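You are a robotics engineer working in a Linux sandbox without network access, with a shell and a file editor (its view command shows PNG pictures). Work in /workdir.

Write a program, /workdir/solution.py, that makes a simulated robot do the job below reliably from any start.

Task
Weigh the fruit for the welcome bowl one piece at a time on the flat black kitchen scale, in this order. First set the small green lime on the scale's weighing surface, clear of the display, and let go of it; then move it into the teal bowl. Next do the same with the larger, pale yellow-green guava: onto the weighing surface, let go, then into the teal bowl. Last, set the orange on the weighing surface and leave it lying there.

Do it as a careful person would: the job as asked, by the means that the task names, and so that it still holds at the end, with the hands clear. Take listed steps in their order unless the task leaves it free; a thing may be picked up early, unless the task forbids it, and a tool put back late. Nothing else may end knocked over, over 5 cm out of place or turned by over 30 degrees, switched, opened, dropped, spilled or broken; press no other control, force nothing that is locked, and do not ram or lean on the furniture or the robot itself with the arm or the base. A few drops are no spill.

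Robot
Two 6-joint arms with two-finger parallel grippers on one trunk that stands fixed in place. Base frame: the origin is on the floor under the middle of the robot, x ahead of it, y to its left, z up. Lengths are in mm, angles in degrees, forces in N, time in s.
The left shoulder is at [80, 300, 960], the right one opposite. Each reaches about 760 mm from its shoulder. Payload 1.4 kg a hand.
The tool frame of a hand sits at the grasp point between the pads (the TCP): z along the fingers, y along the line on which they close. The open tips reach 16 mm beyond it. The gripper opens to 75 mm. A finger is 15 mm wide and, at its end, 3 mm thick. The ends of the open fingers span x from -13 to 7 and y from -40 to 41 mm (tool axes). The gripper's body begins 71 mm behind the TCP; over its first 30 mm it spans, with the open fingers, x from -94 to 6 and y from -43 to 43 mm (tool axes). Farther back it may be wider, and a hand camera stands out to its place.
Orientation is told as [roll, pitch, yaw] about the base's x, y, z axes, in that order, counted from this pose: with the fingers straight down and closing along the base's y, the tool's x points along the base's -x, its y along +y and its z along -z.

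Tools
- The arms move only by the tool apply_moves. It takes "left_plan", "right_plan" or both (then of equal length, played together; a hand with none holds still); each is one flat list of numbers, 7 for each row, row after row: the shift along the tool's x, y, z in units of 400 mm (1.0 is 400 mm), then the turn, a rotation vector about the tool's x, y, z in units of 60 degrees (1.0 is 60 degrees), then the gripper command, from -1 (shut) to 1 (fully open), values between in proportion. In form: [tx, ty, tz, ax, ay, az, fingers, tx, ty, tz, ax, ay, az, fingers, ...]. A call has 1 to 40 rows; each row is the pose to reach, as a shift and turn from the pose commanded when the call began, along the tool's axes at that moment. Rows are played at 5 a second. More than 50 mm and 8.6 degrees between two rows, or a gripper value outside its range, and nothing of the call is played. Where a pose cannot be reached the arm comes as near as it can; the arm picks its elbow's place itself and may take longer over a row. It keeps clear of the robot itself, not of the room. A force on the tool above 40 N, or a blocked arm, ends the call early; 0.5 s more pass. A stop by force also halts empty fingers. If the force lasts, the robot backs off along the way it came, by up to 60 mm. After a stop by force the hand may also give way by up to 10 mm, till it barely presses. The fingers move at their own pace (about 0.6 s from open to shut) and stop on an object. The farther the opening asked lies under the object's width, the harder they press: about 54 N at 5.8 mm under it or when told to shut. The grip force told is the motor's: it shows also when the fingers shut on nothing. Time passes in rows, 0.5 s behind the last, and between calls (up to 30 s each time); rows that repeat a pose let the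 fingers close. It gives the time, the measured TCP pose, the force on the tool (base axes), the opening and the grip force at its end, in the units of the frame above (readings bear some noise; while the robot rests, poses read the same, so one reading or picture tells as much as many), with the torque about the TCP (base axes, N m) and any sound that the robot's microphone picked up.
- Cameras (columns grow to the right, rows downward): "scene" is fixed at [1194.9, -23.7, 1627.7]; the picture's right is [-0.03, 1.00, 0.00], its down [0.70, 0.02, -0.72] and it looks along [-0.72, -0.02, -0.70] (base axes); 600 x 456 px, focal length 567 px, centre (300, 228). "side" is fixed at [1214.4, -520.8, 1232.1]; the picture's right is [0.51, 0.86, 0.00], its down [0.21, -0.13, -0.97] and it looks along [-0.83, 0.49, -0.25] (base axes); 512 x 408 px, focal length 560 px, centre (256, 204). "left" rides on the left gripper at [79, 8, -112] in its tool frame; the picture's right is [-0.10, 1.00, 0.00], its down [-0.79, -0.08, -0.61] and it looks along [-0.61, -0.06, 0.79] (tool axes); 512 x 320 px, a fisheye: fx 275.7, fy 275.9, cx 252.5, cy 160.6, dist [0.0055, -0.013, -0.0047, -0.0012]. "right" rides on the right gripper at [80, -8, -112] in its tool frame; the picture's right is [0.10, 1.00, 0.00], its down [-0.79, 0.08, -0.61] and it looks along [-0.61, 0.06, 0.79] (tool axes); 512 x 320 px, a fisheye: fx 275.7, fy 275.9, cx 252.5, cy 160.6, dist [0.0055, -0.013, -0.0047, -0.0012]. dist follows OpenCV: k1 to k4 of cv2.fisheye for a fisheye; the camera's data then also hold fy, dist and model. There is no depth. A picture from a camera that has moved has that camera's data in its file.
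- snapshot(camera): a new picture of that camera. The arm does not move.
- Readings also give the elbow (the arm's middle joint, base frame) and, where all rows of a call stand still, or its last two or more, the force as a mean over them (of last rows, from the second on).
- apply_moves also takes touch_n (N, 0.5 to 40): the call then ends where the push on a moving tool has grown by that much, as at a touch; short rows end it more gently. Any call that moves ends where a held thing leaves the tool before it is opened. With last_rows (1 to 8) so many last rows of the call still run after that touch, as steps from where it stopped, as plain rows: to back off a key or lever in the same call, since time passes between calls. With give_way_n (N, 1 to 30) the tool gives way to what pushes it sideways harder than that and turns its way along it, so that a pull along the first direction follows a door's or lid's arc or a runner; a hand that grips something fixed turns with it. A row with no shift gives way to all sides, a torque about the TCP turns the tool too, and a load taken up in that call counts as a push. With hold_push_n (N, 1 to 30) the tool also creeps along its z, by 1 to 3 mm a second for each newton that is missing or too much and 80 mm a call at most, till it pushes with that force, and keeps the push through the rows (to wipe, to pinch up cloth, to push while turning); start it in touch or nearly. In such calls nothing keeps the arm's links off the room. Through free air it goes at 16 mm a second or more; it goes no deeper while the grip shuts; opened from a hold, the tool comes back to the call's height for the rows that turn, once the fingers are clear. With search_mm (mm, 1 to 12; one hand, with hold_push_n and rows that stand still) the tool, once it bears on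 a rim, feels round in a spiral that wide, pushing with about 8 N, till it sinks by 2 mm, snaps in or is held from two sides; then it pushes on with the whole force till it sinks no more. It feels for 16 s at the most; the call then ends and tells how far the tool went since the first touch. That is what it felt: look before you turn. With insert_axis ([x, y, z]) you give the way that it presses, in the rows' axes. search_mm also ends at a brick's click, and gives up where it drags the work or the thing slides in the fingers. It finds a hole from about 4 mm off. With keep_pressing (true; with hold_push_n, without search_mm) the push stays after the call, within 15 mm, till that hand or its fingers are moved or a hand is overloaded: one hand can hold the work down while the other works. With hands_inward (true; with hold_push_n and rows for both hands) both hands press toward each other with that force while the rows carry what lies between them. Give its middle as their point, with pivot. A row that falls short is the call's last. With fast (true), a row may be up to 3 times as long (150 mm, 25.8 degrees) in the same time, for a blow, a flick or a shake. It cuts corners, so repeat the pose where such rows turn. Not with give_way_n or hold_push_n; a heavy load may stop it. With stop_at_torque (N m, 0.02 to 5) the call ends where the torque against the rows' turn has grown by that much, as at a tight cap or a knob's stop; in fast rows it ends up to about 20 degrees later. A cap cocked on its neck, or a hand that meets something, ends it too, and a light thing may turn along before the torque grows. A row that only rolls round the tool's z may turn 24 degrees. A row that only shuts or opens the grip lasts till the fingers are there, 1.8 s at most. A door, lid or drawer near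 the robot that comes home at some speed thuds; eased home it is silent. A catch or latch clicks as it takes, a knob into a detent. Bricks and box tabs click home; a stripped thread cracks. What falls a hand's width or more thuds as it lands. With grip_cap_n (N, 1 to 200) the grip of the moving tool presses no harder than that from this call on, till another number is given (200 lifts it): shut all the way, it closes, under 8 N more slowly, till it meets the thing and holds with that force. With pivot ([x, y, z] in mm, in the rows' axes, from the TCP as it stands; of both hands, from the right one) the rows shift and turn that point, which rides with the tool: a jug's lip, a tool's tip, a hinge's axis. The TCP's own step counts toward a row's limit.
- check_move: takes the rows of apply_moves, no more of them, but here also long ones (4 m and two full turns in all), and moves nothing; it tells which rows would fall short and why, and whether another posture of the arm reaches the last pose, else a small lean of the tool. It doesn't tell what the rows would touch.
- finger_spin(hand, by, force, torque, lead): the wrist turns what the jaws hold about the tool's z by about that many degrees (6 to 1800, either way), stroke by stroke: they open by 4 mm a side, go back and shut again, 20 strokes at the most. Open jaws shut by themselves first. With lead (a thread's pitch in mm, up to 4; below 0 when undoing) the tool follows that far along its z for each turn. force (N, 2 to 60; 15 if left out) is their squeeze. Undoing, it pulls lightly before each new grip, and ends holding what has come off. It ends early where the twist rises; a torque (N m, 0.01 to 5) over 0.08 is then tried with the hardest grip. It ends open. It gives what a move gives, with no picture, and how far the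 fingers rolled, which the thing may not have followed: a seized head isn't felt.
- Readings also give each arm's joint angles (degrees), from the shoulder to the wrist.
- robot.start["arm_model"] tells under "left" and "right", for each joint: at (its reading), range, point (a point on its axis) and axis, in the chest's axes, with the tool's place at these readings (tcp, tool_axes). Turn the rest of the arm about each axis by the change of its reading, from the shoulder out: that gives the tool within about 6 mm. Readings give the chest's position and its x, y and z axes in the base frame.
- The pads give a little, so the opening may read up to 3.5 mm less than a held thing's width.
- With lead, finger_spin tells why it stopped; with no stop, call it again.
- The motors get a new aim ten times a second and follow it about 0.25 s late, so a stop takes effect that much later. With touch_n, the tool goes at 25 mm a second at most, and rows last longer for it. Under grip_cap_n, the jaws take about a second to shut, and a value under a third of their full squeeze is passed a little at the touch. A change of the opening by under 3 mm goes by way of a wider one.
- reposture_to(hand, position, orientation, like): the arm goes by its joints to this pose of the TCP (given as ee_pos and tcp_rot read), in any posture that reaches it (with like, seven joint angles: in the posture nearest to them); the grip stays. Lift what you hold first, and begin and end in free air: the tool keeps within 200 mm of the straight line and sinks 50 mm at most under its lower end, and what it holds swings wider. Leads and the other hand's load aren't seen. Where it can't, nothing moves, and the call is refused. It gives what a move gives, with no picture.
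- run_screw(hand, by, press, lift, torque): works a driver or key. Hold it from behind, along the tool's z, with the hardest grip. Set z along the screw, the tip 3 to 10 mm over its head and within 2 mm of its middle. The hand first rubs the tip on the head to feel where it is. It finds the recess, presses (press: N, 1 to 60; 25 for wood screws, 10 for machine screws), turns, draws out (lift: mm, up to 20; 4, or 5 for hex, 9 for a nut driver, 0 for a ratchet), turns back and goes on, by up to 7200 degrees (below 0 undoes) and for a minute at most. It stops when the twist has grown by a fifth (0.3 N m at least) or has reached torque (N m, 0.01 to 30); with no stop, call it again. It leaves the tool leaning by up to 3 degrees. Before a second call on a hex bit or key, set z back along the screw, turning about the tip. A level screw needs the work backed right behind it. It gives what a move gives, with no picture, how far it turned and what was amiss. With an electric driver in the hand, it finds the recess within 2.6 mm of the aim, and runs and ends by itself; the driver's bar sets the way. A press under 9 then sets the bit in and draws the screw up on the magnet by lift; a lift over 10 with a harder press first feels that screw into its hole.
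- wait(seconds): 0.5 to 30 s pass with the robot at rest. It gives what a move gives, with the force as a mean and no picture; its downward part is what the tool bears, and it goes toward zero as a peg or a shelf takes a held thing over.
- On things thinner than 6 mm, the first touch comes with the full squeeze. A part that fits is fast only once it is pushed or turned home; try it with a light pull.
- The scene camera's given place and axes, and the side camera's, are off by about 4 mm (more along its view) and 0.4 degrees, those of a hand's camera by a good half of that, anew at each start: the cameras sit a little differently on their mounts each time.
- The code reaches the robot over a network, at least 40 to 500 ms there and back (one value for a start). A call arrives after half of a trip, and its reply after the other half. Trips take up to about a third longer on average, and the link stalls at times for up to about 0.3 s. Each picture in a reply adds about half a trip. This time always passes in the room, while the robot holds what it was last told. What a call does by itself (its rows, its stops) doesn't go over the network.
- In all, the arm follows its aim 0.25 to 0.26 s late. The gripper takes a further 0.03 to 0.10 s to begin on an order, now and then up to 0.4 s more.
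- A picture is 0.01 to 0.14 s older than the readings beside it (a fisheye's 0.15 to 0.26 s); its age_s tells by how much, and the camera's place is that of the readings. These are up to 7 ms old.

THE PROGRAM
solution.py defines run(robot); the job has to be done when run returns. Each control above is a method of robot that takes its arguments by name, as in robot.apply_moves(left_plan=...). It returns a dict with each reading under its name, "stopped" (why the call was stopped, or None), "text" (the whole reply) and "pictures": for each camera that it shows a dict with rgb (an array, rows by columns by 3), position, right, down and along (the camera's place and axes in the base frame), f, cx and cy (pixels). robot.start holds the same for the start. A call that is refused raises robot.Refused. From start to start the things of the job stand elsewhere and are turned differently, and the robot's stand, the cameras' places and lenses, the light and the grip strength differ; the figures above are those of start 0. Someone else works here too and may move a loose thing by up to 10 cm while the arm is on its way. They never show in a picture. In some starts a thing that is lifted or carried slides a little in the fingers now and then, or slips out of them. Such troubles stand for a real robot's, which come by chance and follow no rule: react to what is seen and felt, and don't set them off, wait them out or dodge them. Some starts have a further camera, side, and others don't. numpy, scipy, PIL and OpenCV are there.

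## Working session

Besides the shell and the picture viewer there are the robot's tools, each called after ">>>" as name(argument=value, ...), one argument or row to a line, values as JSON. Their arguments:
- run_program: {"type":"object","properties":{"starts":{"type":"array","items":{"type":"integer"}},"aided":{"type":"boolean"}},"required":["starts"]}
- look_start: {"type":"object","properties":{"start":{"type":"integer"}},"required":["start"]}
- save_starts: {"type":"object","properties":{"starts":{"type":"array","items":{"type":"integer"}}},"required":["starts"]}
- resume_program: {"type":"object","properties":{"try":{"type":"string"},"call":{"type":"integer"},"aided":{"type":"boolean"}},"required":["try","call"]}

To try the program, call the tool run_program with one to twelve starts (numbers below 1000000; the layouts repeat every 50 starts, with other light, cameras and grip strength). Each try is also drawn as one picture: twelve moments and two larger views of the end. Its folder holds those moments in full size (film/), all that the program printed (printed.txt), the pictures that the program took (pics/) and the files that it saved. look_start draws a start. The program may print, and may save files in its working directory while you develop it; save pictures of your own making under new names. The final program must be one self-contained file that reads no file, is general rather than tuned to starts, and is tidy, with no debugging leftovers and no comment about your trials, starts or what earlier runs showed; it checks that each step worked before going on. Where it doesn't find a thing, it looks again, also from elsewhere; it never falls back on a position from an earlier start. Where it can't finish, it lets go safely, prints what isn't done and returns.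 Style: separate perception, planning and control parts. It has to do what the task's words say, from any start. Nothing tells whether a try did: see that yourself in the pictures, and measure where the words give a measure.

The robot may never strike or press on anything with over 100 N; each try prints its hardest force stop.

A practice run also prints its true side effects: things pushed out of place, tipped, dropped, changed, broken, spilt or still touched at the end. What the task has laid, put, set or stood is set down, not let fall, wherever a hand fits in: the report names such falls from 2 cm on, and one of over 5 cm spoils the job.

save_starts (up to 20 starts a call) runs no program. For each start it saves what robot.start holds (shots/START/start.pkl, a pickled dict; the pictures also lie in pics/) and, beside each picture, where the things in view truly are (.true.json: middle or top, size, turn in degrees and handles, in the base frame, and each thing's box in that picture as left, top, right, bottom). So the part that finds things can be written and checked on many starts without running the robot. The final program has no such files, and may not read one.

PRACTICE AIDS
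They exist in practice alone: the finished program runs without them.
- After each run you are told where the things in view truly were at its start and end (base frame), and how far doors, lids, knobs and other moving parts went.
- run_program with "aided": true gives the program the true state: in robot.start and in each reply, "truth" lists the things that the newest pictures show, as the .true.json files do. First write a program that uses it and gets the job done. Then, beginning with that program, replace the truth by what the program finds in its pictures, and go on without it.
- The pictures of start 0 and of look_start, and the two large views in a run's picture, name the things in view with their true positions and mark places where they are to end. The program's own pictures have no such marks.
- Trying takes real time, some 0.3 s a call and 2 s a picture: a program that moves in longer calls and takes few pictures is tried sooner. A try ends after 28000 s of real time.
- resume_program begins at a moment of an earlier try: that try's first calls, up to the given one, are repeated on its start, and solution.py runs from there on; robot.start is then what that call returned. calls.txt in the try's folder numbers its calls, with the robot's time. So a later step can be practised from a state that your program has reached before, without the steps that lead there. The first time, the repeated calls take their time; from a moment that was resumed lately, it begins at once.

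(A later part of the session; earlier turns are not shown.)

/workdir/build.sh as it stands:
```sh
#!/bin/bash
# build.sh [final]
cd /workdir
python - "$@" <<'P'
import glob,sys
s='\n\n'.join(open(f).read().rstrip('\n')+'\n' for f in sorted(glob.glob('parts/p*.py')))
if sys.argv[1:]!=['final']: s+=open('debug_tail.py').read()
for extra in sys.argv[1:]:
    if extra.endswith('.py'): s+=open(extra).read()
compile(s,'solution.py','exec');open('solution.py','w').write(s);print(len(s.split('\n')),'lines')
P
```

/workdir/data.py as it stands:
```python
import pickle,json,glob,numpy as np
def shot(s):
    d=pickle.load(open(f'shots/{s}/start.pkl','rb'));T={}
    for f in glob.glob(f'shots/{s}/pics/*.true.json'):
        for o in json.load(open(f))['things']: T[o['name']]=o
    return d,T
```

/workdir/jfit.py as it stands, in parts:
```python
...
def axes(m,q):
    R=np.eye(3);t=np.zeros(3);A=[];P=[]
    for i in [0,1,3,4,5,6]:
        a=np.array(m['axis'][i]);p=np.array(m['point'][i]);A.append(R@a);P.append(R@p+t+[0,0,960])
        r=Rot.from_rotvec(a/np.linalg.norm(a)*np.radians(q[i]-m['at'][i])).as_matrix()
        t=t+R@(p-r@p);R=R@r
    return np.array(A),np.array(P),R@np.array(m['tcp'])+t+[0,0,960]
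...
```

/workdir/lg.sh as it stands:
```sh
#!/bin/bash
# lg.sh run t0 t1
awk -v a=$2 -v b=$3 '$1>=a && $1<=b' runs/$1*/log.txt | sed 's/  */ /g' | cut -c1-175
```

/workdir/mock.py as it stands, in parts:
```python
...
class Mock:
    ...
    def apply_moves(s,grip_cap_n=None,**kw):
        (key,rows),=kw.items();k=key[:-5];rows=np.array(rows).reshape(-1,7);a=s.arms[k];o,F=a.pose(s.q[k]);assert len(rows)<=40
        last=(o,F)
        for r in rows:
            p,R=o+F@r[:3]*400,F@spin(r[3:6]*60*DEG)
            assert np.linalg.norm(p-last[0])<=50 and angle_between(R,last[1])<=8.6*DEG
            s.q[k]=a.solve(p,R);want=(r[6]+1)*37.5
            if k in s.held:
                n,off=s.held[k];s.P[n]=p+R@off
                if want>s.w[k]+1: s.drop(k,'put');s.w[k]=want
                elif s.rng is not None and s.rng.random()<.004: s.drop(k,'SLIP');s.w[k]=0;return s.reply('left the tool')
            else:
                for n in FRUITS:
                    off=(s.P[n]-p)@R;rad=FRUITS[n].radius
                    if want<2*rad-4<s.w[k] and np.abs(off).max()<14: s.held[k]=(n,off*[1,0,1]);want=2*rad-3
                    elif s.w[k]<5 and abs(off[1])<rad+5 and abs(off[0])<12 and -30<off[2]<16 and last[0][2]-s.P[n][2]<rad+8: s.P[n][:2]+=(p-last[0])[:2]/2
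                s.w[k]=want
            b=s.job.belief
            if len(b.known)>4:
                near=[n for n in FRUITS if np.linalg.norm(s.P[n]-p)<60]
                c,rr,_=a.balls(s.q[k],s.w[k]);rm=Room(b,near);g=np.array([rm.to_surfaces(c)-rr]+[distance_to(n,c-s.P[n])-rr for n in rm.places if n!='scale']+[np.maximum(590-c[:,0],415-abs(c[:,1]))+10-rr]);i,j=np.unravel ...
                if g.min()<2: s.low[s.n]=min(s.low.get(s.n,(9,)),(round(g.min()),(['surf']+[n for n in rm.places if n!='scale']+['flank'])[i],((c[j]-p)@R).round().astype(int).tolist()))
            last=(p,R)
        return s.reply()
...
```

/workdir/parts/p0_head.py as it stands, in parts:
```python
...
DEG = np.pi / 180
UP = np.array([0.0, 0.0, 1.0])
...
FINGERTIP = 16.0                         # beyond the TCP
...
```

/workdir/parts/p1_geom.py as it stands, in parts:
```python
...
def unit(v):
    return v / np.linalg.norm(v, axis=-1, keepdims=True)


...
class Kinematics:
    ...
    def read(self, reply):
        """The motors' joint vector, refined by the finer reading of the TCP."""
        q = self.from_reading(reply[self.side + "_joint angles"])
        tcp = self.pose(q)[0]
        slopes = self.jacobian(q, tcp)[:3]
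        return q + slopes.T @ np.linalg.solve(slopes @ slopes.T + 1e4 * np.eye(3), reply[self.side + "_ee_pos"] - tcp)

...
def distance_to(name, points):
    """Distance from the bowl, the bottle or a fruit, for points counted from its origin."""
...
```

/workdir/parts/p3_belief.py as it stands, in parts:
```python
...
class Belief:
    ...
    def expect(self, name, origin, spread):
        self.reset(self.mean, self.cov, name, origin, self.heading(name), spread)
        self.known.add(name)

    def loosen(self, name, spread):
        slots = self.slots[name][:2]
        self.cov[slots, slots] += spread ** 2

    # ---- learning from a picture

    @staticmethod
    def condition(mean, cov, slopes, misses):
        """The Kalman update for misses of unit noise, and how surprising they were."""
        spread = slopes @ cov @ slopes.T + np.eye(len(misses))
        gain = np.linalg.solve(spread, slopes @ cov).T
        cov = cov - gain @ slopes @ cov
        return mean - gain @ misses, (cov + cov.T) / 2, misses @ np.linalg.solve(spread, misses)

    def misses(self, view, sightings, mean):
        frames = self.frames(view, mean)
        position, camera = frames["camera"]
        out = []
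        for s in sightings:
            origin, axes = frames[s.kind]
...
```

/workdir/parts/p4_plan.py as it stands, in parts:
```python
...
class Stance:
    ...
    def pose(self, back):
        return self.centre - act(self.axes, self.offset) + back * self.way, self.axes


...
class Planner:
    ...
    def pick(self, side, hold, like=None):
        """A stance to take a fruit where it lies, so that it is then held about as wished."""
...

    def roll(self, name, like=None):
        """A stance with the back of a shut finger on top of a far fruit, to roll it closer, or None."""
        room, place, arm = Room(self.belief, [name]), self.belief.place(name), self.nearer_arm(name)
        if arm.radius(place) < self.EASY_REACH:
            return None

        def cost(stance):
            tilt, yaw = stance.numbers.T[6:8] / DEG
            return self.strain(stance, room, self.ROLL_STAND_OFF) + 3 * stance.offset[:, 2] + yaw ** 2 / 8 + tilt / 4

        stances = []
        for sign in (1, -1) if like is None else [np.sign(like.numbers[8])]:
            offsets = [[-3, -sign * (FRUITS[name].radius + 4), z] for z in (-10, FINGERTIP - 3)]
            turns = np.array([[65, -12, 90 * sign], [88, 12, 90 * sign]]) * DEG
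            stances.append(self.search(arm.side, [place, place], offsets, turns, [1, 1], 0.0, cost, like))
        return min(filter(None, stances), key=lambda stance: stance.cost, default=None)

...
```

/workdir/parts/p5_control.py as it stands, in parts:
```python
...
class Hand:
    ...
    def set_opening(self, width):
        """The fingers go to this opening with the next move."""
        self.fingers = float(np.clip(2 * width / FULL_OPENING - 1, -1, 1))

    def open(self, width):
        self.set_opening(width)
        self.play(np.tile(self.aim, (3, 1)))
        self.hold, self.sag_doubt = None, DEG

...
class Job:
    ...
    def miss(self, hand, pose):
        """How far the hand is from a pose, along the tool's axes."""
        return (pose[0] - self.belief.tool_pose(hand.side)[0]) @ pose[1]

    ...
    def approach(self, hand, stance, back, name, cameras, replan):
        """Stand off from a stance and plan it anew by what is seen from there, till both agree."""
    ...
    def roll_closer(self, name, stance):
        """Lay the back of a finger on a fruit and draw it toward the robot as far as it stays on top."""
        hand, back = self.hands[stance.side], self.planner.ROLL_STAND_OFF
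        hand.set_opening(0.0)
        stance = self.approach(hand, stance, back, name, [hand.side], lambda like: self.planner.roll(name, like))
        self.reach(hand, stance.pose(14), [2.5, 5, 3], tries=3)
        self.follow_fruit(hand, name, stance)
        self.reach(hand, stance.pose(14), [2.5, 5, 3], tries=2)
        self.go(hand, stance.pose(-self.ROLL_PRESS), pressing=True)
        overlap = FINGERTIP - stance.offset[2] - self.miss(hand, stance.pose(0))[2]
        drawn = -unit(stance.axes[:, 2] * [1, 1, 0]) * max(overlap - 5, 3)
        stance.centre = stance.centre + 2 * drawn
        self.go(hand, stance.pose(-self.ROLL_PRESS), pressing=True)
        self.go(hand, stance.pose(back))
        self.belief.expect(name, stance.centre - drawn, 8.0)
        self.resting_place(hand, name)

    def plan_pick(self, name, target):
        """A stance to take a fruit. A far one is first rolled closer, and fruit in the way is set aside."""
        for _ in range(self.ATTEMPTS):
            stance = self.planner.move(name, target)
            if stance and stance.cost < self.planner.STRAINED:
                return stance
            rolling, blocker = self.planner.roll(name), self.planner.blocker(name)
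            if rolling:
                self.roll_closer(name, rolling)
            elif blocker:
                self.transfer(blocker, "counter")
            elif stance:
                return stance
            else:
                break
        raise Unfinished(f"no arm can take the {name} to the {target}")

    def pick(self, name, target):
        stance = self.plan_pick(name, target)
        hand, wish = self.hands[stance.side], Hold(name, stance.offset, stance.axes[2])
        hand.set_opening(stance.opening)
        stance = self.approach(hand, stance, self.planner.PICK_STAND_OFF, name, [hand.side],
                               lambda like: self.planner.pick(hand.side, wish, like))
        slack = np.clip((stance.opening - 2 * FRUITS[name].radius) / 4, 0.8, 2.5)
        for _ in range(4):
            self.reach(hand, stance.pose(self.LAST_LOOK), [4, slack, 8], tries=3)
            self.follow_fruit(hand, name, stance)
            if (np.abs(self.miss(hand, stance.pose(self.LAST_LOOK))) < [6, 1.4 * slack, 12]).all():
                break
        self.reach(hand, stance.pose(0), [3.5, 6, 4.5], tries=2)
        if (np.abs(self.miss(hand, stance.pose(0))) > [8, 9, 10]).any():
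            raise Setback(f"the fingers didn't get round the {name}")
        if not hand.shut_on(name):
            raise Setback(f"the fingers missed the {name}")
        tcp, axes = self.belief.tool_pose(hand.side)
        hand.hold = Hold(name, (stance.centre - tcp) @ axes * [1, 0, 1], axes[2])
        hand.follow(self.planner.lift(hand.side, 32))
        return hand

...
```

```bash
cd /workdir && python - <<'P'
s=open('parts/p4_plan.py').read()
s=s.replace('''            tilt, yaw = stance.numbers.T[6:8] / DEG
            return self.strain(stance, room, self.ROLL_STAND_OFF) + 3 * stance.offset[:, 2] + yaw ** 2 / 8 + tilt / 4
''','''            tilt, yaw = stance.numbers.T[6:8] / DEG
            drawn = replace(stance, centre=stance.centre + self.stroke(stance.axes, stance.offset) - 4 * UP)
            strain = np.maximum(*(self.strain(end, room, self.ROLL_STAND_OFF) for end in (stance, drawn)))
            return strain + 3 * stance.offset[:, 2] + yaw ** 2 / 8 + tilt / 4
''')
s=s.replace('''    def roll(self, name, like=None):''','''    @staticmethod
    def stroke(axes, offset):
        """How far a finger can be drawn back over a fruit, which rolls half as far, and still lie on it."""
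        return -2 * np.maximum(FINGERTIP - 5 - offset[..., 2:], 3) * unit(axes[..., 2] * [1, 1, 0])

    def roll(self, name, like=None):''')
open('parts/p4_plan.py','w').write(s)
s=open('parts/p5_control.py').read()
s=s.replace('''        overlap = FINGERTIP - stance.offset[2] - self.miss(hand, stance.pose(0))[2]
        drawn = -unit(stance.axes[:, 2] * [1, 1, 0]) * max(overlap - 5, 3)
        stance.centre = stance.centre + 2 * drawn
''','''        short = self.miss(hand, stance.pose(0))[2] * unit(stance.axes[:, 2] * [1, 1, 0])
        stroke = self.planner.stroke(stance.axes, stance.offset + short @ stance.axes)
        self.belief.expect(name, stance.centre + stroke / 2, 8.0)
        stance.centre = stance.centre - short + stroke
''').replace('''        self.belief.expect(name, stance.centre - drawn, 8.0)
''','')
s=s.replace('''        hand.set_opening(stance.opening)
        stance = self.approach(hand, stance, self.planner.PICK_STAND_OFF, name, [hand.side],
                               lambda like: self.planner.pick(hand.side, wish, like))
''','''        stance = self.approach(hand, stance, self.planner.PICK_STAND_OFF, name, [hand.side],
                               lambda like: self.planner.pick(hand.side, wish, like))
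        hand.set_opening(stance.opening)
''')
open('parts/p5_control.py','w').write(s)
s=open('mock.py').read()
s=s.replace("distance_to(n,c-s.P[n])","distance_to(n,c-rm.places[n])")
open('mock.py','w').write(s)
P
(python mock.py 0 7 27 31 > /tmp/a.txt 2>&1 & python mock.py 22 10 9 24 > /tmp/b.txt 2>&1; wait; cat /tmp/a.txt /tmp/b.txt | grep -v ^Done)
```

```text
0 17s 114 l put lime scale fall-5; l put lime bowl fall14; r put guava scale fall-5; l put guava bowl fall11; r put orange scale fall-6 
    {45: (2, 'bowl', [3, 35, -44])}
7 31s 157 l put lime scale fall-5; r put lime bowl fall30; roll 11; roll 21; roll 22; roll 22; r put guava scale fall-5; l put guava bowl fall22; l put orange scale fall-5 
    {45: (-3, 'bowl', [4, 24, -14]), 46: (-2, 'bowl', [4, 30, -14]), 47: (1, 'bowl', [4, 30, -14])}
27 44s 187 l put lime scale fall-5; r put lime bowl fall4; roll 6; roll 6; roll 5; roll 5; r put orange counter fall-5; roll 23; r put guava scale fall-5; r put guava bowl fall3; r put orange scale fall-5 
    {24: (2, 'surf', [4, 22, 13]), 25: (2, 'surf', [4, 31, 13]), 67: (2, 'orange', [-44, 0, -115]), 78: (2, 'orange', [-44, -30, -86]), 89: (0, 'orange', [-44, -30, -86]), 90: (2, 'orange', [-44, -30, -86]), 98: (2, 'flank', [-78, -48, -60]), 100: (-1, 'flank', [-78, -48, -60])}
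31 28s 134 l put lime scale fall-6; l put lime bowl fall29; roll 19; roll 22; r put guava scale fall-5; r put guava bowl fall26; r put orange scale fall-6 
    {24: (2, 'surf', [4, 22, 13]), 25: (2, 'surf', [4, 31, 13]), 44: (-2, 'bowl', [4, -24, -14]), 45: (-2, 'bowl', [4, 32, -28]), 46: (1, 'bowl', [4, 30, -14]), 106: (1, 'bowl', [4, 39, -28])}
22 27s 145 l put lime scale fall-5; r put lime bowl fall15; roll 22; roll 22; roll 23; r put guava scale fall-5; r put guava bowl fall14; r put orange scale fall-6 
    {47: (2, 'bowl', [3, 35, -44]), 116: (-2, 'bowl', [4, -34, -28]), 117: (-2, 'bowl', [3, 42, -44]), 118: (1, 'bowl', [3, 42, -44])}
10 21s 125 l put lime scale fall-5; l put lime bowl fall6; roll 22; r put guava scale fall-5; l put guava bowl fall8; r put orange scale fall-5 
    {}
9 26s 136 l put lime scale fall-6; l put lime bowl fall18; roll 20; roll 22; r put guava scale fall-5; l put guava bowl fall20; r put orange scale fall-5 
    {46: (2, 'bowl', [3, 35, -44]), 106: (1, 'bowl', [3, 37, -44]), 107: (0, 'bowl', [3, 42, -44])}
24 22s 123 l put lime scale fall-5; r put lime bowl fall6; roll 22; r put guava scale fall-5; r put guava bowl fall6; r put orange scale fall-6 
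    {}
```

```bash
cd /workdir && python - <<'P'
s=open('parts/p5_control.py').read()
s=s.replace('''            if rolling:
                self.roll_closer(name, rolling)
''','''            if rolling and (rolling.cost < self.planner.STRAINED / 2 or not blocker):
                self.roll_closer(name, rolling)
''')
open('parts/p5_control.py','w').write(s)
P
python mock.py 27 | grep -v ^Done; ./build.sh
```

```text
27 31s 154 l put lime scale fall-5; r put lime bowl fall4; r put orange counter fall-5; roll 22; roll 23; r put guava scale fall-5; r put guava bowl fall3; r put orange scale fall-5 
    {24: (2, 'surf', [4, 22, 13]), 25: (2, 'surf', [4, 31, 13]), 54: (2, 'flank', [-78, -48, -60]), 56: (-1, 'flank', [-78, -47, -60]), 75: (0, 'bowl', [52, -7, -124]), 76: (0, 'bowl', [52, -7, -124])}
1670 lines
```

>>> run_program(
  starts=[2,5,7,9,22,27,3,4],
  aided=true,
)

```text
start 2: the program ran to its end; ended at 229 s after 119 calls; force stops 0; side effects: none; picture: runs/011_start2/film.png
truly, at the start (base frame, mm): lime middle [498.0, 269.0, 893.0], turned 59.0 degrees; kitchen scale pan top [500.0, -8.0, 893.0], turned 180.0 degrees; welcome fruit bowl middle [701.0, 20.0, 906.0], turned -89.0 degrees; guava middle [740.0, -206.0, 904.0], turned -18.0 degrees; orange middle [620.0, -213.0, 909.0], turned -153.0 degrees; kitchen scale tare button middle [445.0, 96.0, 894.0], slid to -0.0 (shut 0.0, open 2.0); body lotion bottle middle [620.0, 180.0, 930.0], turned 75.0 degrees; kitchen scale middle [500.0, 10.0, 884.0], turned 180.0 degrees; gift basket middle [700.0, 430.0, 897.0], turned 94.0 degrees; rose wine bottle middle [648.0, -522.0, 1036.0], turned 122.0 degrees
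truly, at the end (base frame, mm): lime middle [671.0, -17.0, 901.0], turned 93.0 degrees; kitchen scale pan top [500.0, -8.0, 893.0], turned -180.0 degrees; welcome fruit bowl middle [700.0, 20.0, 906.0], turned -89.0 degrees; guava middle [656.0, 30.0, 910.0], turned 24.0 degrees; orange middle [499.0, -8.0, 927.0], turned -127.0 degrees; kitchen scale tare button middle [445.0, 96.0, 894.0], slid to -0.0 (shut 0.0, open 2.0); body lotion bottle middle [620.0, 180.0, 930.0], turned 75.0 degrees; kitchen scale middle [500.0, 10.0, 884.0], turned -180.0 degrees; rose wine bottle middle [648.0, -522.0, 1036.0], turned 122.0 degrees; gift basket middle [700.0, 430.0, 897.0], turned 94.0 degrees
truly, parts that move: kitchen scale tare button slides from 0 (shut) to 2 (open) mm: -0 at the start, -0 to -0 on the way, -0 at the end; bowl drawer slides from 0 (shut) to 425 (open) mm: 0 at the start, 0 to 0 on the way, 0 at the end; gadget top drawer slides from 0 (shut) to 425 (open) mm: 0 at the start, 0 to 0 on the way, 0 at the end; bottle drawer slides from 0 (shut) to 425 (open) mm: 0 at the start, 0 to 0 on the way, 0 at the end
Done: the lime and the guava are weighed and in the bowl, and the orange lies on the scale.
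robot time 228 s, real 837 s, cpu 50 s, calls 119

start 5: the program ran to its end; ended at 238 s after 122 calls; force stops 0; side effects: none; picture: runs/011_start5/film.png
truly, at the start (base frame, mm): lime middle [431.0, 179.0, 893.0], turned -177.0 degrees; kitchen scale pan top [531.0, -88.0, 893.0], turned 180.0 degrees; welcome fruit bowl middle [749.0, -18.0, 906.0], turned 89.0 degrees; guava middle [706.0, -360.0, 904.0], turned 65.0 degrees; orange middle [514.0, -269.0, 909.0], turned 156.0 degrees; kitchen scale middle [531.0, -70.0, 884.0], turned 180.0 degrees; kitchen scale tare button middle [476.0, 16.0, 894.0], slid to -0.0 (shut 0.0, open 2.0); body lotion bottle middle [620.0, 130.0, 930.0], turned 75.0 degrees; gift basket middle [731.0, 350.0, 897.0], turned 94.0 degrees; coffee bag middle [651.0, 560.0, 937.0], turned 75.0 degrees; bowl drawer middle [665.0, 412.0, 640.0], slid to 0.0 (shut 0.0, open 425.0); rose wine bottle middle [648.0, -572.0, 1036.0], turned 122.0 degrees
truly, at the end (base frame, mm): lime middle [767.0, 9.0, 900.0], turned -155.0 degrees; kitchen scale pan top [531.0, -88.0, 893.0], turned -180.0 degrees; welcome fruit bowl middle [749.0, -18.0, 906.0], turned 89.0 degrees; guava middle [727.0, -16.0, 911.0], turned 81.0 degrees; orange middle [535.0, -88.0, 927.0], turned 176.0 degrees; kitchen scale middle [531.0, -70.0, 884.0], turned -180.0 degrees; kitchen scale tare button middle [476.0, 16.0, 894.0], slid to -0.0 (shut 0.0, open 2.0); body lotion bottle middle [620.0, 130.0, 930.0], turned 75.0 degrees; coffee bag middle [651.0, 560.0, 937.0], turned 75.0 degrees; rose wine bottle middle [648.0, -572.0, 1036.0], turned 122.0 degrees; gift basket middle [731.0, 350.0, 897.0], turned 94.0 degrees
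truly, parts that move: kitchen scale tare button slides from 0 (shut) to 2 (open) mm: -0 at the start, -0 to -0 on the way, -0 at the end; bowl drawer slides from 0 (shut) to 425 (open) mm: 0 at the start, 0 to 0 on the way, 0 at the end; gadget top drawer slides from 0 (shut) to 425 (open) mm: 0 at the start, 0 to 0 on the way, 0 at the end; bottle drawer slides from 0 (shut) to 425 (open) mm: 0 at the start, 0 to 0 on the way, 0 at the end
Done: the lime and the guava are weighed and in the bowl, and the orange lies on the scale.
robot time 236 s, real 876 s, cpu 41 s, calls 122

start 7: the program ran to its end; ended at 366 s after 203 calls; force stops 0; side effects: guava was let fall 2 cm into its place; picture: runs/011_start7/film.png
truly, at the start (base frame, mm): lime middle [478.0, 280.0, 893.0], turned -86.0 degrees; kitchen scale pan top [542.0, 12.0, 893.0], turned 180.0 degrees; welcome fruit bowl middle [742.0, 30.0, 906.0], turned -10.0 degrees; guava middle [828.0, -212.0, 904.0], turned -31.0 degrees; orange middle [444.0, -169.0, 909.0], turned 64.0 degrees; kitchen scale tare button middle [487.0, 116.0, 894.0], slid to -0.0 (shut 0.0, open 2.0); body lotion bottle middle [620.0, 230.0, 930.0], turned 75.0 degrees; kitchen scale middle [542.0, 30.0, 884.0], turned 180.0 degrees; rose wine bottle middle [648.0, -472.0, 1036.0], turned 122.0 degrees
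truly, at the end (base frame, mm): lime middle [776.0, 23.0, 900.0], turned 33.0 degrees; kitchen scale pan top [542.0, 12.0, 893.0], turned -180.0 degrees; welcome fruit bowl middle [742.0, 30.0, 906.0], turned -10.0 degrees; guava middle [731.0, -7.0, 909.0], turned -33.0 degrees; orange middle [546.0, 10.0, 927.0], turned 85.0 degrees; kitchen scale tare button middle [487.0, 116.0, 894.0], slid to -0.0 (shut 0.0, open 2.0); body lotion bottle middle [620.0, 230.0, 930.0], turned 75.0 degrees; kitchen scale middle [542.0, 30.0, 884.0], turned -180.0 degrees; rose wine bottle middle [648.0, -472.0, 1036.0], turned 122.0 degrees
truly, parts that move: kitchen scale tare button slides from 0 (shut) to 2 (open) mm: -0 at the start, -0 to -0 on the way, -0 at the end; bowl drawer slides from 0 (shut) to 425 (open) mm: 0 at the start, 0 to 0 on the way, 0 at the end; gadget top drawer slides from 0 (shut) to 425 (open) mm: 0 at the start, 0 to 0 on the way, 0 at the end
aside at 98 s
roll at 143 s
roll at 166 s
roll at 182 s
roll at 200 s
roll at 221 s
Done: the lime and the guava are weighed and in the bowl, and the orange lies on the scale.
robot time 365 s, real 1245 s, cpu 84 s, calls 203

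start 9: the program ran to its end; ended at 288 s after 145 calls; force stops 0; side effects: none; picture: runs/011_start9/film.png
truly, at the start (base frame, mm): lime middle [481.0, 346.0, 893.0], turned 152.0 degrees; kitchen scale pan top [536.0, 12.0, 893.0], turned 180.0 degrees; welcome fruit bowl middle [736.0, 30.0, 906.0], turned -10.0 degrees; guava middle [805.0, -192.0, 904.0], turned 55.0 degrees; orange middle [454.0, -233.0, 909.0], turned 17.0 degrees; kitchen scale tare button middle [481.0, 116.0, 894.0], slid to -0.0 (shut 0.0, open 2.0); body lotion bottle middle [620.0, 230.0, 930.0], turned 75.0 degrees; kitchen scale middle [536.0, 30.0, 884.0], turned 180.0 degrees; rose wine bottle middle [648.0, -472.0, 1036.0], turned 122.0 degrees
truly, at the end (base frame, mm): lime middle [754.0, 62.0, 902.0], turned 110.0 degrees; kitchen scale pan top [536.0, 12.0, 893.0], turned -180.0 degrees; welcome fruit bowl middle [735.0, 31.0, 906.0], turned -11.0 degrees; guava middle [708.0, 53.0, 909.0], turned 145.0 degrees; orange middle [538.0, 15.0, 927.0], turned 41.0 degrees; kitchen scale tare button middle [481.0, 116.0, 894.0], slid to -0.0 (shut 0.0, open 2.0); body lotion bottle middle [620.0, 230.0, 930.0], turned 75.0 degrees; kitchen scale middle [536.0, 30.0, 884.0], turned -180.0 degrees; rose wine bottle middle [648.0, -472.0, 1036.0], turned 122.0 degrees
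truly, parts that move: kitchen scale tare button slides from 0 (shut) to 2 (open) mm: -0 at the start, -0 to -0 on the way, -0 at the end; bowl drawer slides from 0 (shut) to 425 (open) mm: 0 at the start, 0 to 0 on the way, 0 at the end; gadget top drawer slides from 0 (shut) to 425 (open) mm: 0 at the start, 0 to 0 on the way, 0 at the end; bottle drawer slides from 0 (shut) to 425 (open) mm: 0 at the start, 0 to 0 on the way, 0 at the end
roll at 98 s
roll at 125 s
Done: the lime and the guava are weighed and in the bowl, and the orange lies on the scale.
robot time 287 s, real 1022 s, cpu 56 s, calls 145

start 22: the program ran to its end; ended at 338 s after 163 calls; force stops 0; side effects: none; picture: runs/011_start22/film.png
truly, at the start (base frame, mm): lime middle [451.0, 195.0, 893.0], turned -63.0 degrees; kitchen scale pan top [530.0, -88.0, 893.0], turned 180.0 degrees; welcome fruit bowl middle [732.0, -44.0, 906.0], turned 89.0 degrees; guava middle [814.0, -234.0, 904.0], turned 77.0 degrees; orange middle [592.0, -295.0, 909.0], turned -107.0 degrees; kitchen scale middle [530.0, -70.0, 884.0], turned 180.0 degrees; kitchen scale tare button middle [475.0, 16.0, 894.0], slid to -0.0 (shut 0.0, open 2.0); body lotion bottle middle [620.0, 130.0, 930.0], turned 75.0 degrees; gift basket middle [730.0, 350.0, 897.0], turned 94.0 degrees; coffee bag middle [650.0, 560.0, 937.0], turned 75.0 degrees; rose wine bottle middle [648.0, -572.0, 1036.0], turned 122.0 degrees; bowl drawer middle [665.0, 412.0, 640.0], slid to 0.0 (shut 0.0, open 425.0)
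truly, at the end (base frame, mm): lime middle [770.0, -68.0, 901.0], turned -29.0 degrees; kitchen scale pan top [530.0, -88.0, 893.0], turned -180.0 degrees; welcome fruit bowl middle [732.0, -44.0, 906.0], turned 89.0 degrees; guava middle [723.0, -81.0, 909.0], turned 172.0 degrees; orange middle [534.0, -87.0, 927.0], turned -83.0 degrees; kitchen scale middle [530.0, -70.0, 884.0], turned -180.0 degrees; kitchen scale tare button middle [475.0, 16.0, 894.0], slid to -0.0 (shut 0.0, open 2.0); body lotion bottle middle [620.0, 130.0, 930.0], turned 75.0 degrees; rose wine bottle middle [648.0, -572.0, 1036.0], turned 122.0 degrees; coffee bag middle [650.0, 560.0, 937.0], turned 75.0 degrees; gift basket middle [730.0, 350.0, 897.0], turned 94.0 degrees
truly, parts that move: kitchen scale tare button slides from 0 (shut) to 2 (open) mm: -0 at the start, -0 to -0 on the way, -0 at the end; bowl drawer slides from 0 (shut) to 425 (open) mm: 0 at the start, 0 to 0 on the way, 0 at the end; gadget top drawer slides from 0 (shut) to 425 (open) mm: 0 at the start, 0 to 0 on the way, 0 at the end; bottle drawer slides from 0 (shut) to 425 (open) mm: 0 at the start, 0 to 0 on the way, 0 at the end
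roll at 115 s
roll at 140 s
roll at 160 s
roll at 181 s
Done: the lime and the guava are weighed and in the bowl, and the orange lies on the scale.
robot time 336 s, real 973 s, cpu 65 s, calls 163

start 27: the program ran to its end; ended at 364 s after 176 calls; force stops 0; side effects: none; picture: runs/011_start27/film.png
truly, at the start (base frame, mm): lime middle [555.0, 116.0, 893.0], turned 2.0 degrees; kitchen scale pan top [500.0, -140.0, 893.0], turned 180.0 degrees; welcome fruit bowl middle [717.0, -140.0, 906.0], turned -173.0 degrees; guava middle [808.0, -313.0, 904.0], turned -104.0 degrees; orange middle [653.0, -365.0, 909.0], turned -31.0 degrees; kitchen scale middle [500.0, -122.0, 884.0], turned 180.0 degrees; kitchen scale tare button middle [445.0, -36.0, 894.0], slid to -0.0 (shut 0.0, open 2.0); body lotion bottle middle [620.0, 130.0, 930.0], turned 75.0 degrees; coffee bag middle [620.0, 508.0, 937.0], turned 75.0 degrees; gift basket middle [700.0, 298.0, 897.0], turned 94.0 degrees; bowl drawer middle [665.0, 412.0, 640.0], slid to 0.0 (shut 0.0, open 425.0)
truly, at the end (base frame, mm): lime middle [723.0, -162.0, 899.0], turned -19.0 degrees; kitchen scale pan top [500.0, -140.0, 893.0], turned -180.0 degrees; welcome fruit bowl middle [717.0, -140.0, 906.0], turned -173.0 degrees; guava middle [677.0, -138.0, 911.0], turned -102.0 degrees; orange middle [501.0, -139.0, 927.0], turned -7.0 degrees; kitchen scale middle [500.0, -122.0, 884.0], turned -180.0 degrees; kitchen scale tare button middle [445.0, -36.0, 894.0], slid to -0.0 (shut 0.0, open 2.0); body lotion bottle middle [620.0, 130.0, 930.0], turned 75.0 degrees; coffee bag middle [620.0, 508.0, 937.0], turned 75.0 degrees; gift basket middle [700.0, 298.0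, 897.0], turned 94.0 degrees; rose wine bottle middle [648.0, -572.0, 1036.0], turned 122.0 degrees
truly, parts that move: kitchen scale tare button slides from 0 (shut) to 2 (open) mm: -0 at the start, -0 to -0 on the way, -0 at the end; bowl drawer slides from 0 (shut) to 425 (open) mm: 0 at the start, 0 to 0 on the way, 0 at the end; gadget top drawer slides from 0 (shut) to 425 (open) mm: 0 at the start, 0 to 0 on the way, 0 at the end; bottle drawer slides from 0 (shut) to 425 (open) mm: 0 at the start, 0 to 0 on the way, 0 at the end
aside at 108 s
roll at 157 s
roll at 187 s
roll at 208 s
Done: the lime and the guava are weighed and in the bowl, and the orange lies on the scale.
robot time 362 s, real 1034 s, cpu 72 s, calls 176

start 3: the program ran to its end; ended at 247 s after 122 calls; force stops 0; side effects: none; picture: runs/011_start3/film.png
truly, at the start (base frame, mm): lime middle [518.0, 217.0, 893.0], turned 106.0 degrees; kitchen scale pan top [535.0, 12.0, 893.0], turned 180.0 degrees; welcome fruit bowl middle [735.0, 30.0, 906.0], turned -10.0 degrees; guava middle [748.0, -280.0, 904.0], turned -34.0 degrees; orange middle [547.0, -275.0, 909.0], turned 59.0 degrees; kitchen scale tare button middle [480.0, 116.0, 894.0], slid to -0.0 (shut 0.0, open 2.0); body lotion bottle middle [620.0, 230.0, 930.0], turned 75.0 degrees; kitchen scale middle [535.0, 30.0, 884.0], turned 180.0 degrees; rose wine bottle middle [648.0, -472.0, 1036.0], turned 122.0 degrees
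truly, at the end (base frame, mm): lime middle [745.0, 40.0, 900.0], turned -173.0 degrees; kitchen scale pan top [535.0, 12.0, 893.0], turned -180.0 degrees; welcome fruit bowl middle [735.0, 30.0, 906.0], turned -10.0 degrees; guava middle [694.0, 47.0, 910.0], turned -6.0 degrees; orange middle [538.0, 14.0, 927.0], turned 90.0 degrees; kitchen scale tare button middle [480.0, 116.0, 894.0], slid to -0.0 (shut 0.0, open 2.0); body lotion bottle middle [620.0, 230.0, 930.0], turned 75.0 degrees; kitchen scale middle [535.0, 30.0, 884.0], turned -180.0 degrees; rose wine bottle middle [648.0, -472.0, 1036.0], turned 122.0 degrees
truly, parts that move: kitchen scale tare button slides from 0 (shut) to 2 (open) mm: -0 at the start, -0 to -0 on the way, -0 at the end; gadget top drawer slides from 0 (shut) to 425 (open) mm: 0 at the start, 0 to 0 on the way, 0 at the end; bowl drawer slides from 0 (shut) to 425 (open) mm: 0 at the start, 0 to 0 on the way, 0 at the end
Done: the lime and the guava are weighed and in the bowl, and the orange lies on the scale.
robot time 246 s, real 752 s, cpu 45 s, calls 122

start 4: the program ran to its end; ended at 313 s after 140 calls; force stops 0; side effects: none; picture: runs/011_start4/film.png
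truly, at the start (base frame, mm): lime middle [514.0, 265.0, 893.0], turned -146.0 degrees; kitchen scale pan top [520.0, 12.0, 893.0], turned 180.0 degrees; welcome fruit bowl middle [742.0, 52.0, 906.0], turned 88.0 degrees; guava middle [767.0, -204.0, 904.0], turned 41.0 degrees; orange middle [449.0, -187.0, 909.0], turned -7.0 degrees; kitchen scale tare button middle [465.0, 116.0, 894.0], slid to -0.0 (shut 0.0, open 2.0); body lotion bottle middle [620.0, 230.0, 930.0], turned 75.0 degrees; kitchen scale middle [520.0, 30.0, 884.0], turned 180.0 degrees; rose wine bottle middle [648.0, -472.0, 1036.0], turned 122.0 degrees; gift basket middle [720.0, 450.0, 897.0], turned 94.0 degrees
truly, at the end (base frame, mm): lime middle [748.0, 28.0, 902.0], turned -167.0 degrees; kitchen scale pan top [520.0, 12.0, 893.0], turned -180.0 degrees; welcome fruit bowl middle [742.0, 52.0, 906.0], turned 88.0 degrees; guava middle [723.0, 91.0, 910.0], turned 47.0 degrees; orange middle [522.0, 15.0, 927.0], turned 10.0 degrees; kitchen scale tare button middle [465.0, 116.0, 894.0], slid to -0.0 (shut 0.0, open 2.0); body lotion bottle middle [620.0, 230.0, 930.0], turned 75.0 degrees; kitchen scale middle [520.0, 30.0, 884.0], turned -180.0 degrees; rose wine bottle middle [648.0, -472.0, 1036.0], turned 122.0 degrees; gift basket middle [720.0, 450.0, 897.0], turned 94.0 degrees
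truly, parts that move: kitchen scale tare button slides from 0 (shut) to 2 (open) mm: -0 at the start, -0 to -0 on the way, -0 at the end; bowl drawer slides from 0 (shut) to 425 (open) mm: 0 at the start, 0 to 0 on the way, 0 at the end; gadget top drawer slides from 0 (shut) to 425 (open) mm: 0 at the start, 0 to 0 on the way, 0 at the end
roll at 118 s
Done: the lime and the guava are weighed and in the bowl, and the orange lies on the scale.
robot time 311 s, real 897 s, cpu 54 s, calls 140
```

View /workdir/runs/011_start7/film.png

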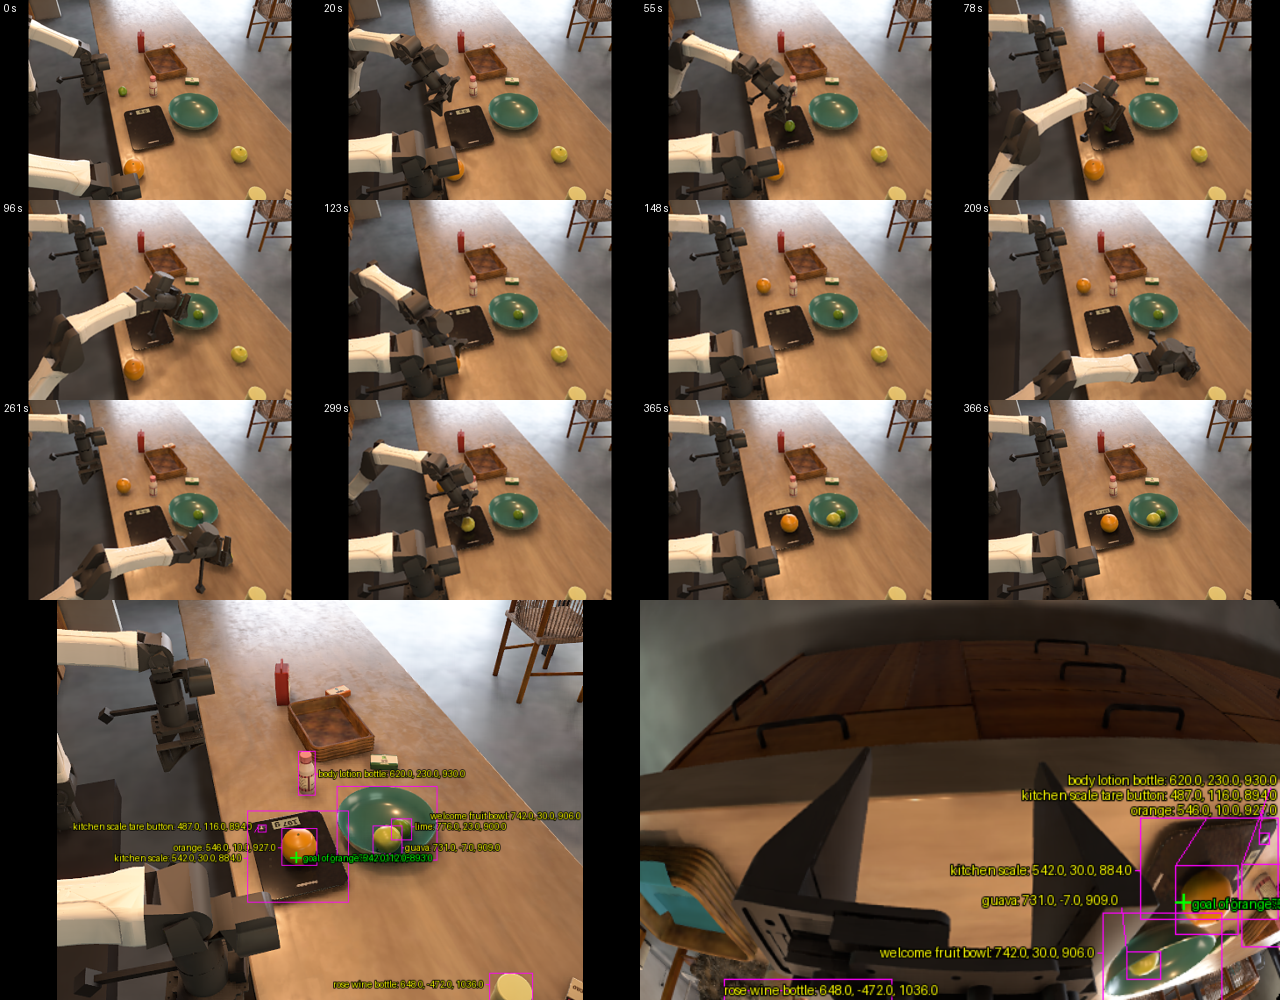

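```bash
cd /workdir; ./lg.sh 011_start7 140 240 | sed -E 's/(scale|bowl|bottle|lime)\*?\[[^]]*\] ?//g' | cut -c1-150
```

```text
 140.2 #74 look left guava*[3,-1,0] orange*[5,-1,0]
 142.7 #76 look left guava*[3,-2,0] orange*[5,0,0]
 142.7 rests on counter [494.2 299.8 909.4]
 142.7 == roll guava
 142.7 stance right at [ 831.1 -213.7 904.4] tilt88 yaw4 roll90 bend16 off[ -3. -33.1 2.9] way[0. 0. 1.] c48
 148.2 #77 moved 175 miss [-1.3 -1. -5.6] lag [ 0. 0.3 -0.2 0.2 0.2 0.3] w74.8 
 154.2 #78 moved 532 miss [ 1.3 2.7 -1.9] lag [-0.3 -2. 2.1 -0.1 -0.3 -0.3] w0.0 
 154.2 #79 look right guava*[3,-2,0] orange[5,0,0]
 154.2 STANCE right at [ 830.5 -214. 904.4] tilt88 yaw4 roll90 bend16 off[ -3. -33.1 2.2] way[0. 0. 1.] c46
 156.8 #80 moved 25 miss [-1.2 -1.1 2.7] lag [-0.2 -0.5 -0.4 0.4 -0.3 -0.1] w0.0 
 156.8 #80 reached, miss [-1.1 2.6 -1.3] F [-8.1, 0.4, 1.8] w 0.0
 156.8 #81 look right guava*[2,-2,0] orange[5,0,0]
 156.8 #81 reached, miss [-1.6 3.1 -1.4] F [-8.1, 0.4, 1.8] w 0.0
 158.9 #82 moved 21 miss [ -1.1 1.8 -10.2] lag [ 0. -1.2 -0.2 -0.1 0. 0.4] w0.0 PRESS
 160.5 #83 moved 22 miss [-0.7 1. -9.8] lag [-0.1 -0.2 0.2 -2.5 0.1 0.3] w0.0 PRESS
 162.3 #84 moved 35 miss [-0.7 0.1 18.7] lag [-0.1 1.1 0.5 -0.8 -0. 0.1] w0.0 
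 163.8 #86 look right guava*[3,-3,0] orange[5,0,0]
 166.1 #88 look right guava*[2,-3,0] orange[5,0,0]
 166.1 rests on counter [ 814.4 -214.1 903.7]
 166.1 == roll guava
 166.1 stance right at [ 814.4 -214.1 903.7] tilt88 yaw1 roll90 bend20 off[ -3. -33.1 -10. ] way[0. 0. 1.] c2
 170.2 #89 moved 24 miss [ 0.9 -0.4 -1.8] lag [ 0.2 -1.9 2.1 -1.7 0.3 0.1] w0.0 
 170.2 #90 look right guava*[2,-4,0] orange[5,0,0]
 170.2 STANCE right at [ 813.6 -215.4 903.7] tilt88 yaw1 roll90 bend20 off[ -3. -33.1 -10. ] way[0. 0. 1.] c1
 172.8 #91 moved 23 miss [-1.9 2.1 -1.8] lag [ 0.1 -0.5 -0.3 0.5 0.1 0.2] w0.0 
 172.8 #91 reached, miss [ 2.2 -1.9 -1.8] F [-8.4, -0.5, 2.2] w 0.0
 172.8 #92 look right guava*[2,-4,0] orange[5,0,0]
 172.8 #92 reached, miss [ 2.1 -1. -1.8] F [-8.4, -0.5, 2.2] w 0.0
 175.0 #93 moved 25 miss [ -0.5 -0.2 -14.2] lag [-0.1 -1.5 -0.1 -0.6 -0.3 0. ] w0.0 PRESS
 177.0 #94 moved 45 miss [ -2.1 0.1 -10.4] lag [-0.1 0.7 -0.8 -0.6 -0.1 0.1] w0.0 PRESS
 178.7 #95 moved 35 miss [-0.1 1.1 8.6] lag [-0.1 0.8 -0. -0.2 0.2 0.1] w0.0 
 180.3 #97 look right guava*[1,-4,2] orange[5,0,0]
 182.5 #99 look right guava*[1,-4,2] orange[5,0,0]
 182.5 rests on counter [ 792. -214.3 903.7]
 182.5 == roll guava
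 182.5 stance right at [ 792. -214.3 903.7] tilt79 yaw-3 roll89 bend30 off[ -3. -33.1 -10. ] way[0. 0. 1.] c-10
 187.7 #100 moved 27 miss [ 0.2 -3. 1. ] lag [ 0.2 -0.6 -0.1 0.2 0.2 0.2] w0.0 
 187.7 #101 look right guava*[0,-5,2] orange[5,0,0]
 187.7 STANCE right at [ 791.5 -215.1 903.7] tilt79 yaw-3 roll89 bend30 off[ -3. -33.1 -10. ] way[0. 0. 1.] c-10
 190.2 #102 moved 22 miss [-0.7 0.1 -4. ] lag [ 0.1 -0.7 -0.6 1. 0.1 0. ] w0.0 
 190.2 #102 reached, miss [ 0.2 -4. 0.1] F [-4.0, -0.4, 0.5] w 0.0
 190.2 #103 look right guava*[0,-5,2] orange[5,0,0]
 190.2 #103 reached, miss [ 0.7 -4.4 -0.1] F [-4.0, -0.4, 0.5] w 0.0
 192.5 #104 moved 28 miss [ -1.3 0.6 -12.9] lag [-0.1 -1.3 -0.4 -0.5 -0.3 0.1] w0.0 PRESS
 194.4 #105 moved 46 miss [ -2.6 -2.1 -10.9] lag [ 0.3 0.8 -1.1 -0.9 -0.1 0.3] w0.0 PRESS
 196.2 #106 moved 34 miss [ 0. -0.1 7.1] lag [ 0.2 1.3 0.5 -0.7 -0.1 0.3] w0.0 
 197.8 #108 look right guava*[1,-6,1] orange[5,-1,0]
 200.0 #110 look right guava*[1,-6,1] orange[5,-1,0]
 200.0 rests on counter [ 772.6 -215.1 903.7]
 200.0 == roll guava
 200.0 stance right at [ 772.6 -215.1 903.7] tilt70 yaw-3 roll89 bend32 off[ -3. -33.1 -10. ] way[0. 0. 1.] c-12
 205.4 #111 moved 29 miss [-0.9 1. 1.3] lag [-0.2 -0.1 -0.4 0.1 -0.2 0.2] w0.0 
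 205.4 #112 look right guava*[1,-4,1] orange[5,0,0]
 205.4 STANCE right at [ 772.6 -213. 903.7] tilt70 yaw-3 roll89 bend32 off[ -3. -33.1 -10. ] way[0. 0. 1.] c-12
 207.7 #113 moved 20 miss [-1.1 1. -8.5] lag [-0.3 -0.6 -0.9 0.8 -0. -0. ] w0.0 
 208.8 #114 moved 9 miss [0.7 0. 2. ] lag [-0.3 -0.7 -0.1 0. 0.2 -0.1] w0.0 
 208.8 #114 reached, miss [-0.1 2.1 -0. ] F [-6.9, 0.1, -0.2] w 0.0
 208.8 #115 look right guava*[1,-3,1] orange[5,0,0]
 208.8 #115 reached, miss [2. 1.9 0.2] F [-6.9, 0.1, -0.2] w 0.0
 211.0 #116 moved 22 miss [ -2.6 -1.6 -10.8] lag [-0.2 -0.8 -1.4 0.3 0.3 0.1] w0.0 PRESS
 213.0 #117 moved 48 miss [ -3.1 -3.6 -18.7] lag [ 0.1 0.5 -0.6 -1.3 0.1 0.2] w0.0 PRESS
 214.6 #118 moved 27 miss [ 2. -1.2 2.9] lag [ 0.2 1.1 1. -1.2 -0. 0.1] w0.0 
 216.1 #120 look right guava*[-6,-4,2] orange[4,-1,0]
 218.5 #122 look right guava*[-3,-5,2] orange[4,-1,0]
 220.6 #124 look right guava*[-2,-5,2] orange[4,-1,0]
 220.6 rests on counter [ 788.7 -215.5 903.7]
 220.6 == roll guava
 220.6 stance right at [ 788.7 -215.5 903.7] tilt78 yaw-3 roll89 bend31 off[ -3. -33.1 -10. ] way[0. 0. 1.] c-11
 226.7 #125 moved 60 miss [ 0.5 -1.8 -2.1] lag [ 0.3 -0.9 0.4 -0. -0.1 -0.3] w0.0 
 226.7 #126 look right guava*[-1,-5,2] orange[4,-1,0]
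 226.7 STANCE right at [ 789.8 -215.2 903.7] tilt78 yaw-3 roll89 bend31 off[ -3. -33.1 -10. ] way[0. 0. 1.] c-10
 229.4 #127 moved 23 miss [ 0. 0.5 -3.1] lag [ 0.3 -1.2 0.1 0.5 -0. -0.3] w0.0 
 229.4 #127 reached, miss [ 0.5 -3.1 0.7] F [0.6, 1.2, 2.1] w 0.0
 229.4 #128 look right guava*[-1,-5,2] orange[4,-1,0]
 229.4 #128 reached, miss [ 0.6 -3.5 1. ] F [0.6, 1.2, 2.1] w 0.0
 231.8 #129 moved 28 miss [ -2.4 -0.2 -11.8] lag [ 0.1 -1.1 -1.1 -0.1 -0.1 -0.2] w0.0 PRESS
 233.7 #130 moved 48 miss [ -1.9 0.5 -11. ] lag [ 0.1 0.9 -0.4 -0.6 -0.2 0.2] w0.0 PRESS
 235.5 #131 moved 34 miss [-0.9 -0.5 -3.5] lag [ 0.1 1.2 0.3 -0.7 0. 0.1] w0.0 
 237.1 #133 look right guava*[-1,-4,1] orange[4,-1,0]
 239.3 #135 look right guava*[-1,-4,1] orange[4,-1,0]
 239.3 rests on counter [ 770.3 -213.2 903.7]
 239.3 stance right at [ 770.3 -213.2 903.7] tilt60 yaw-5 roll-31 bend21 off[-1.2 0. 7.3] way[-0.8 -0.2 0.6] c44
```

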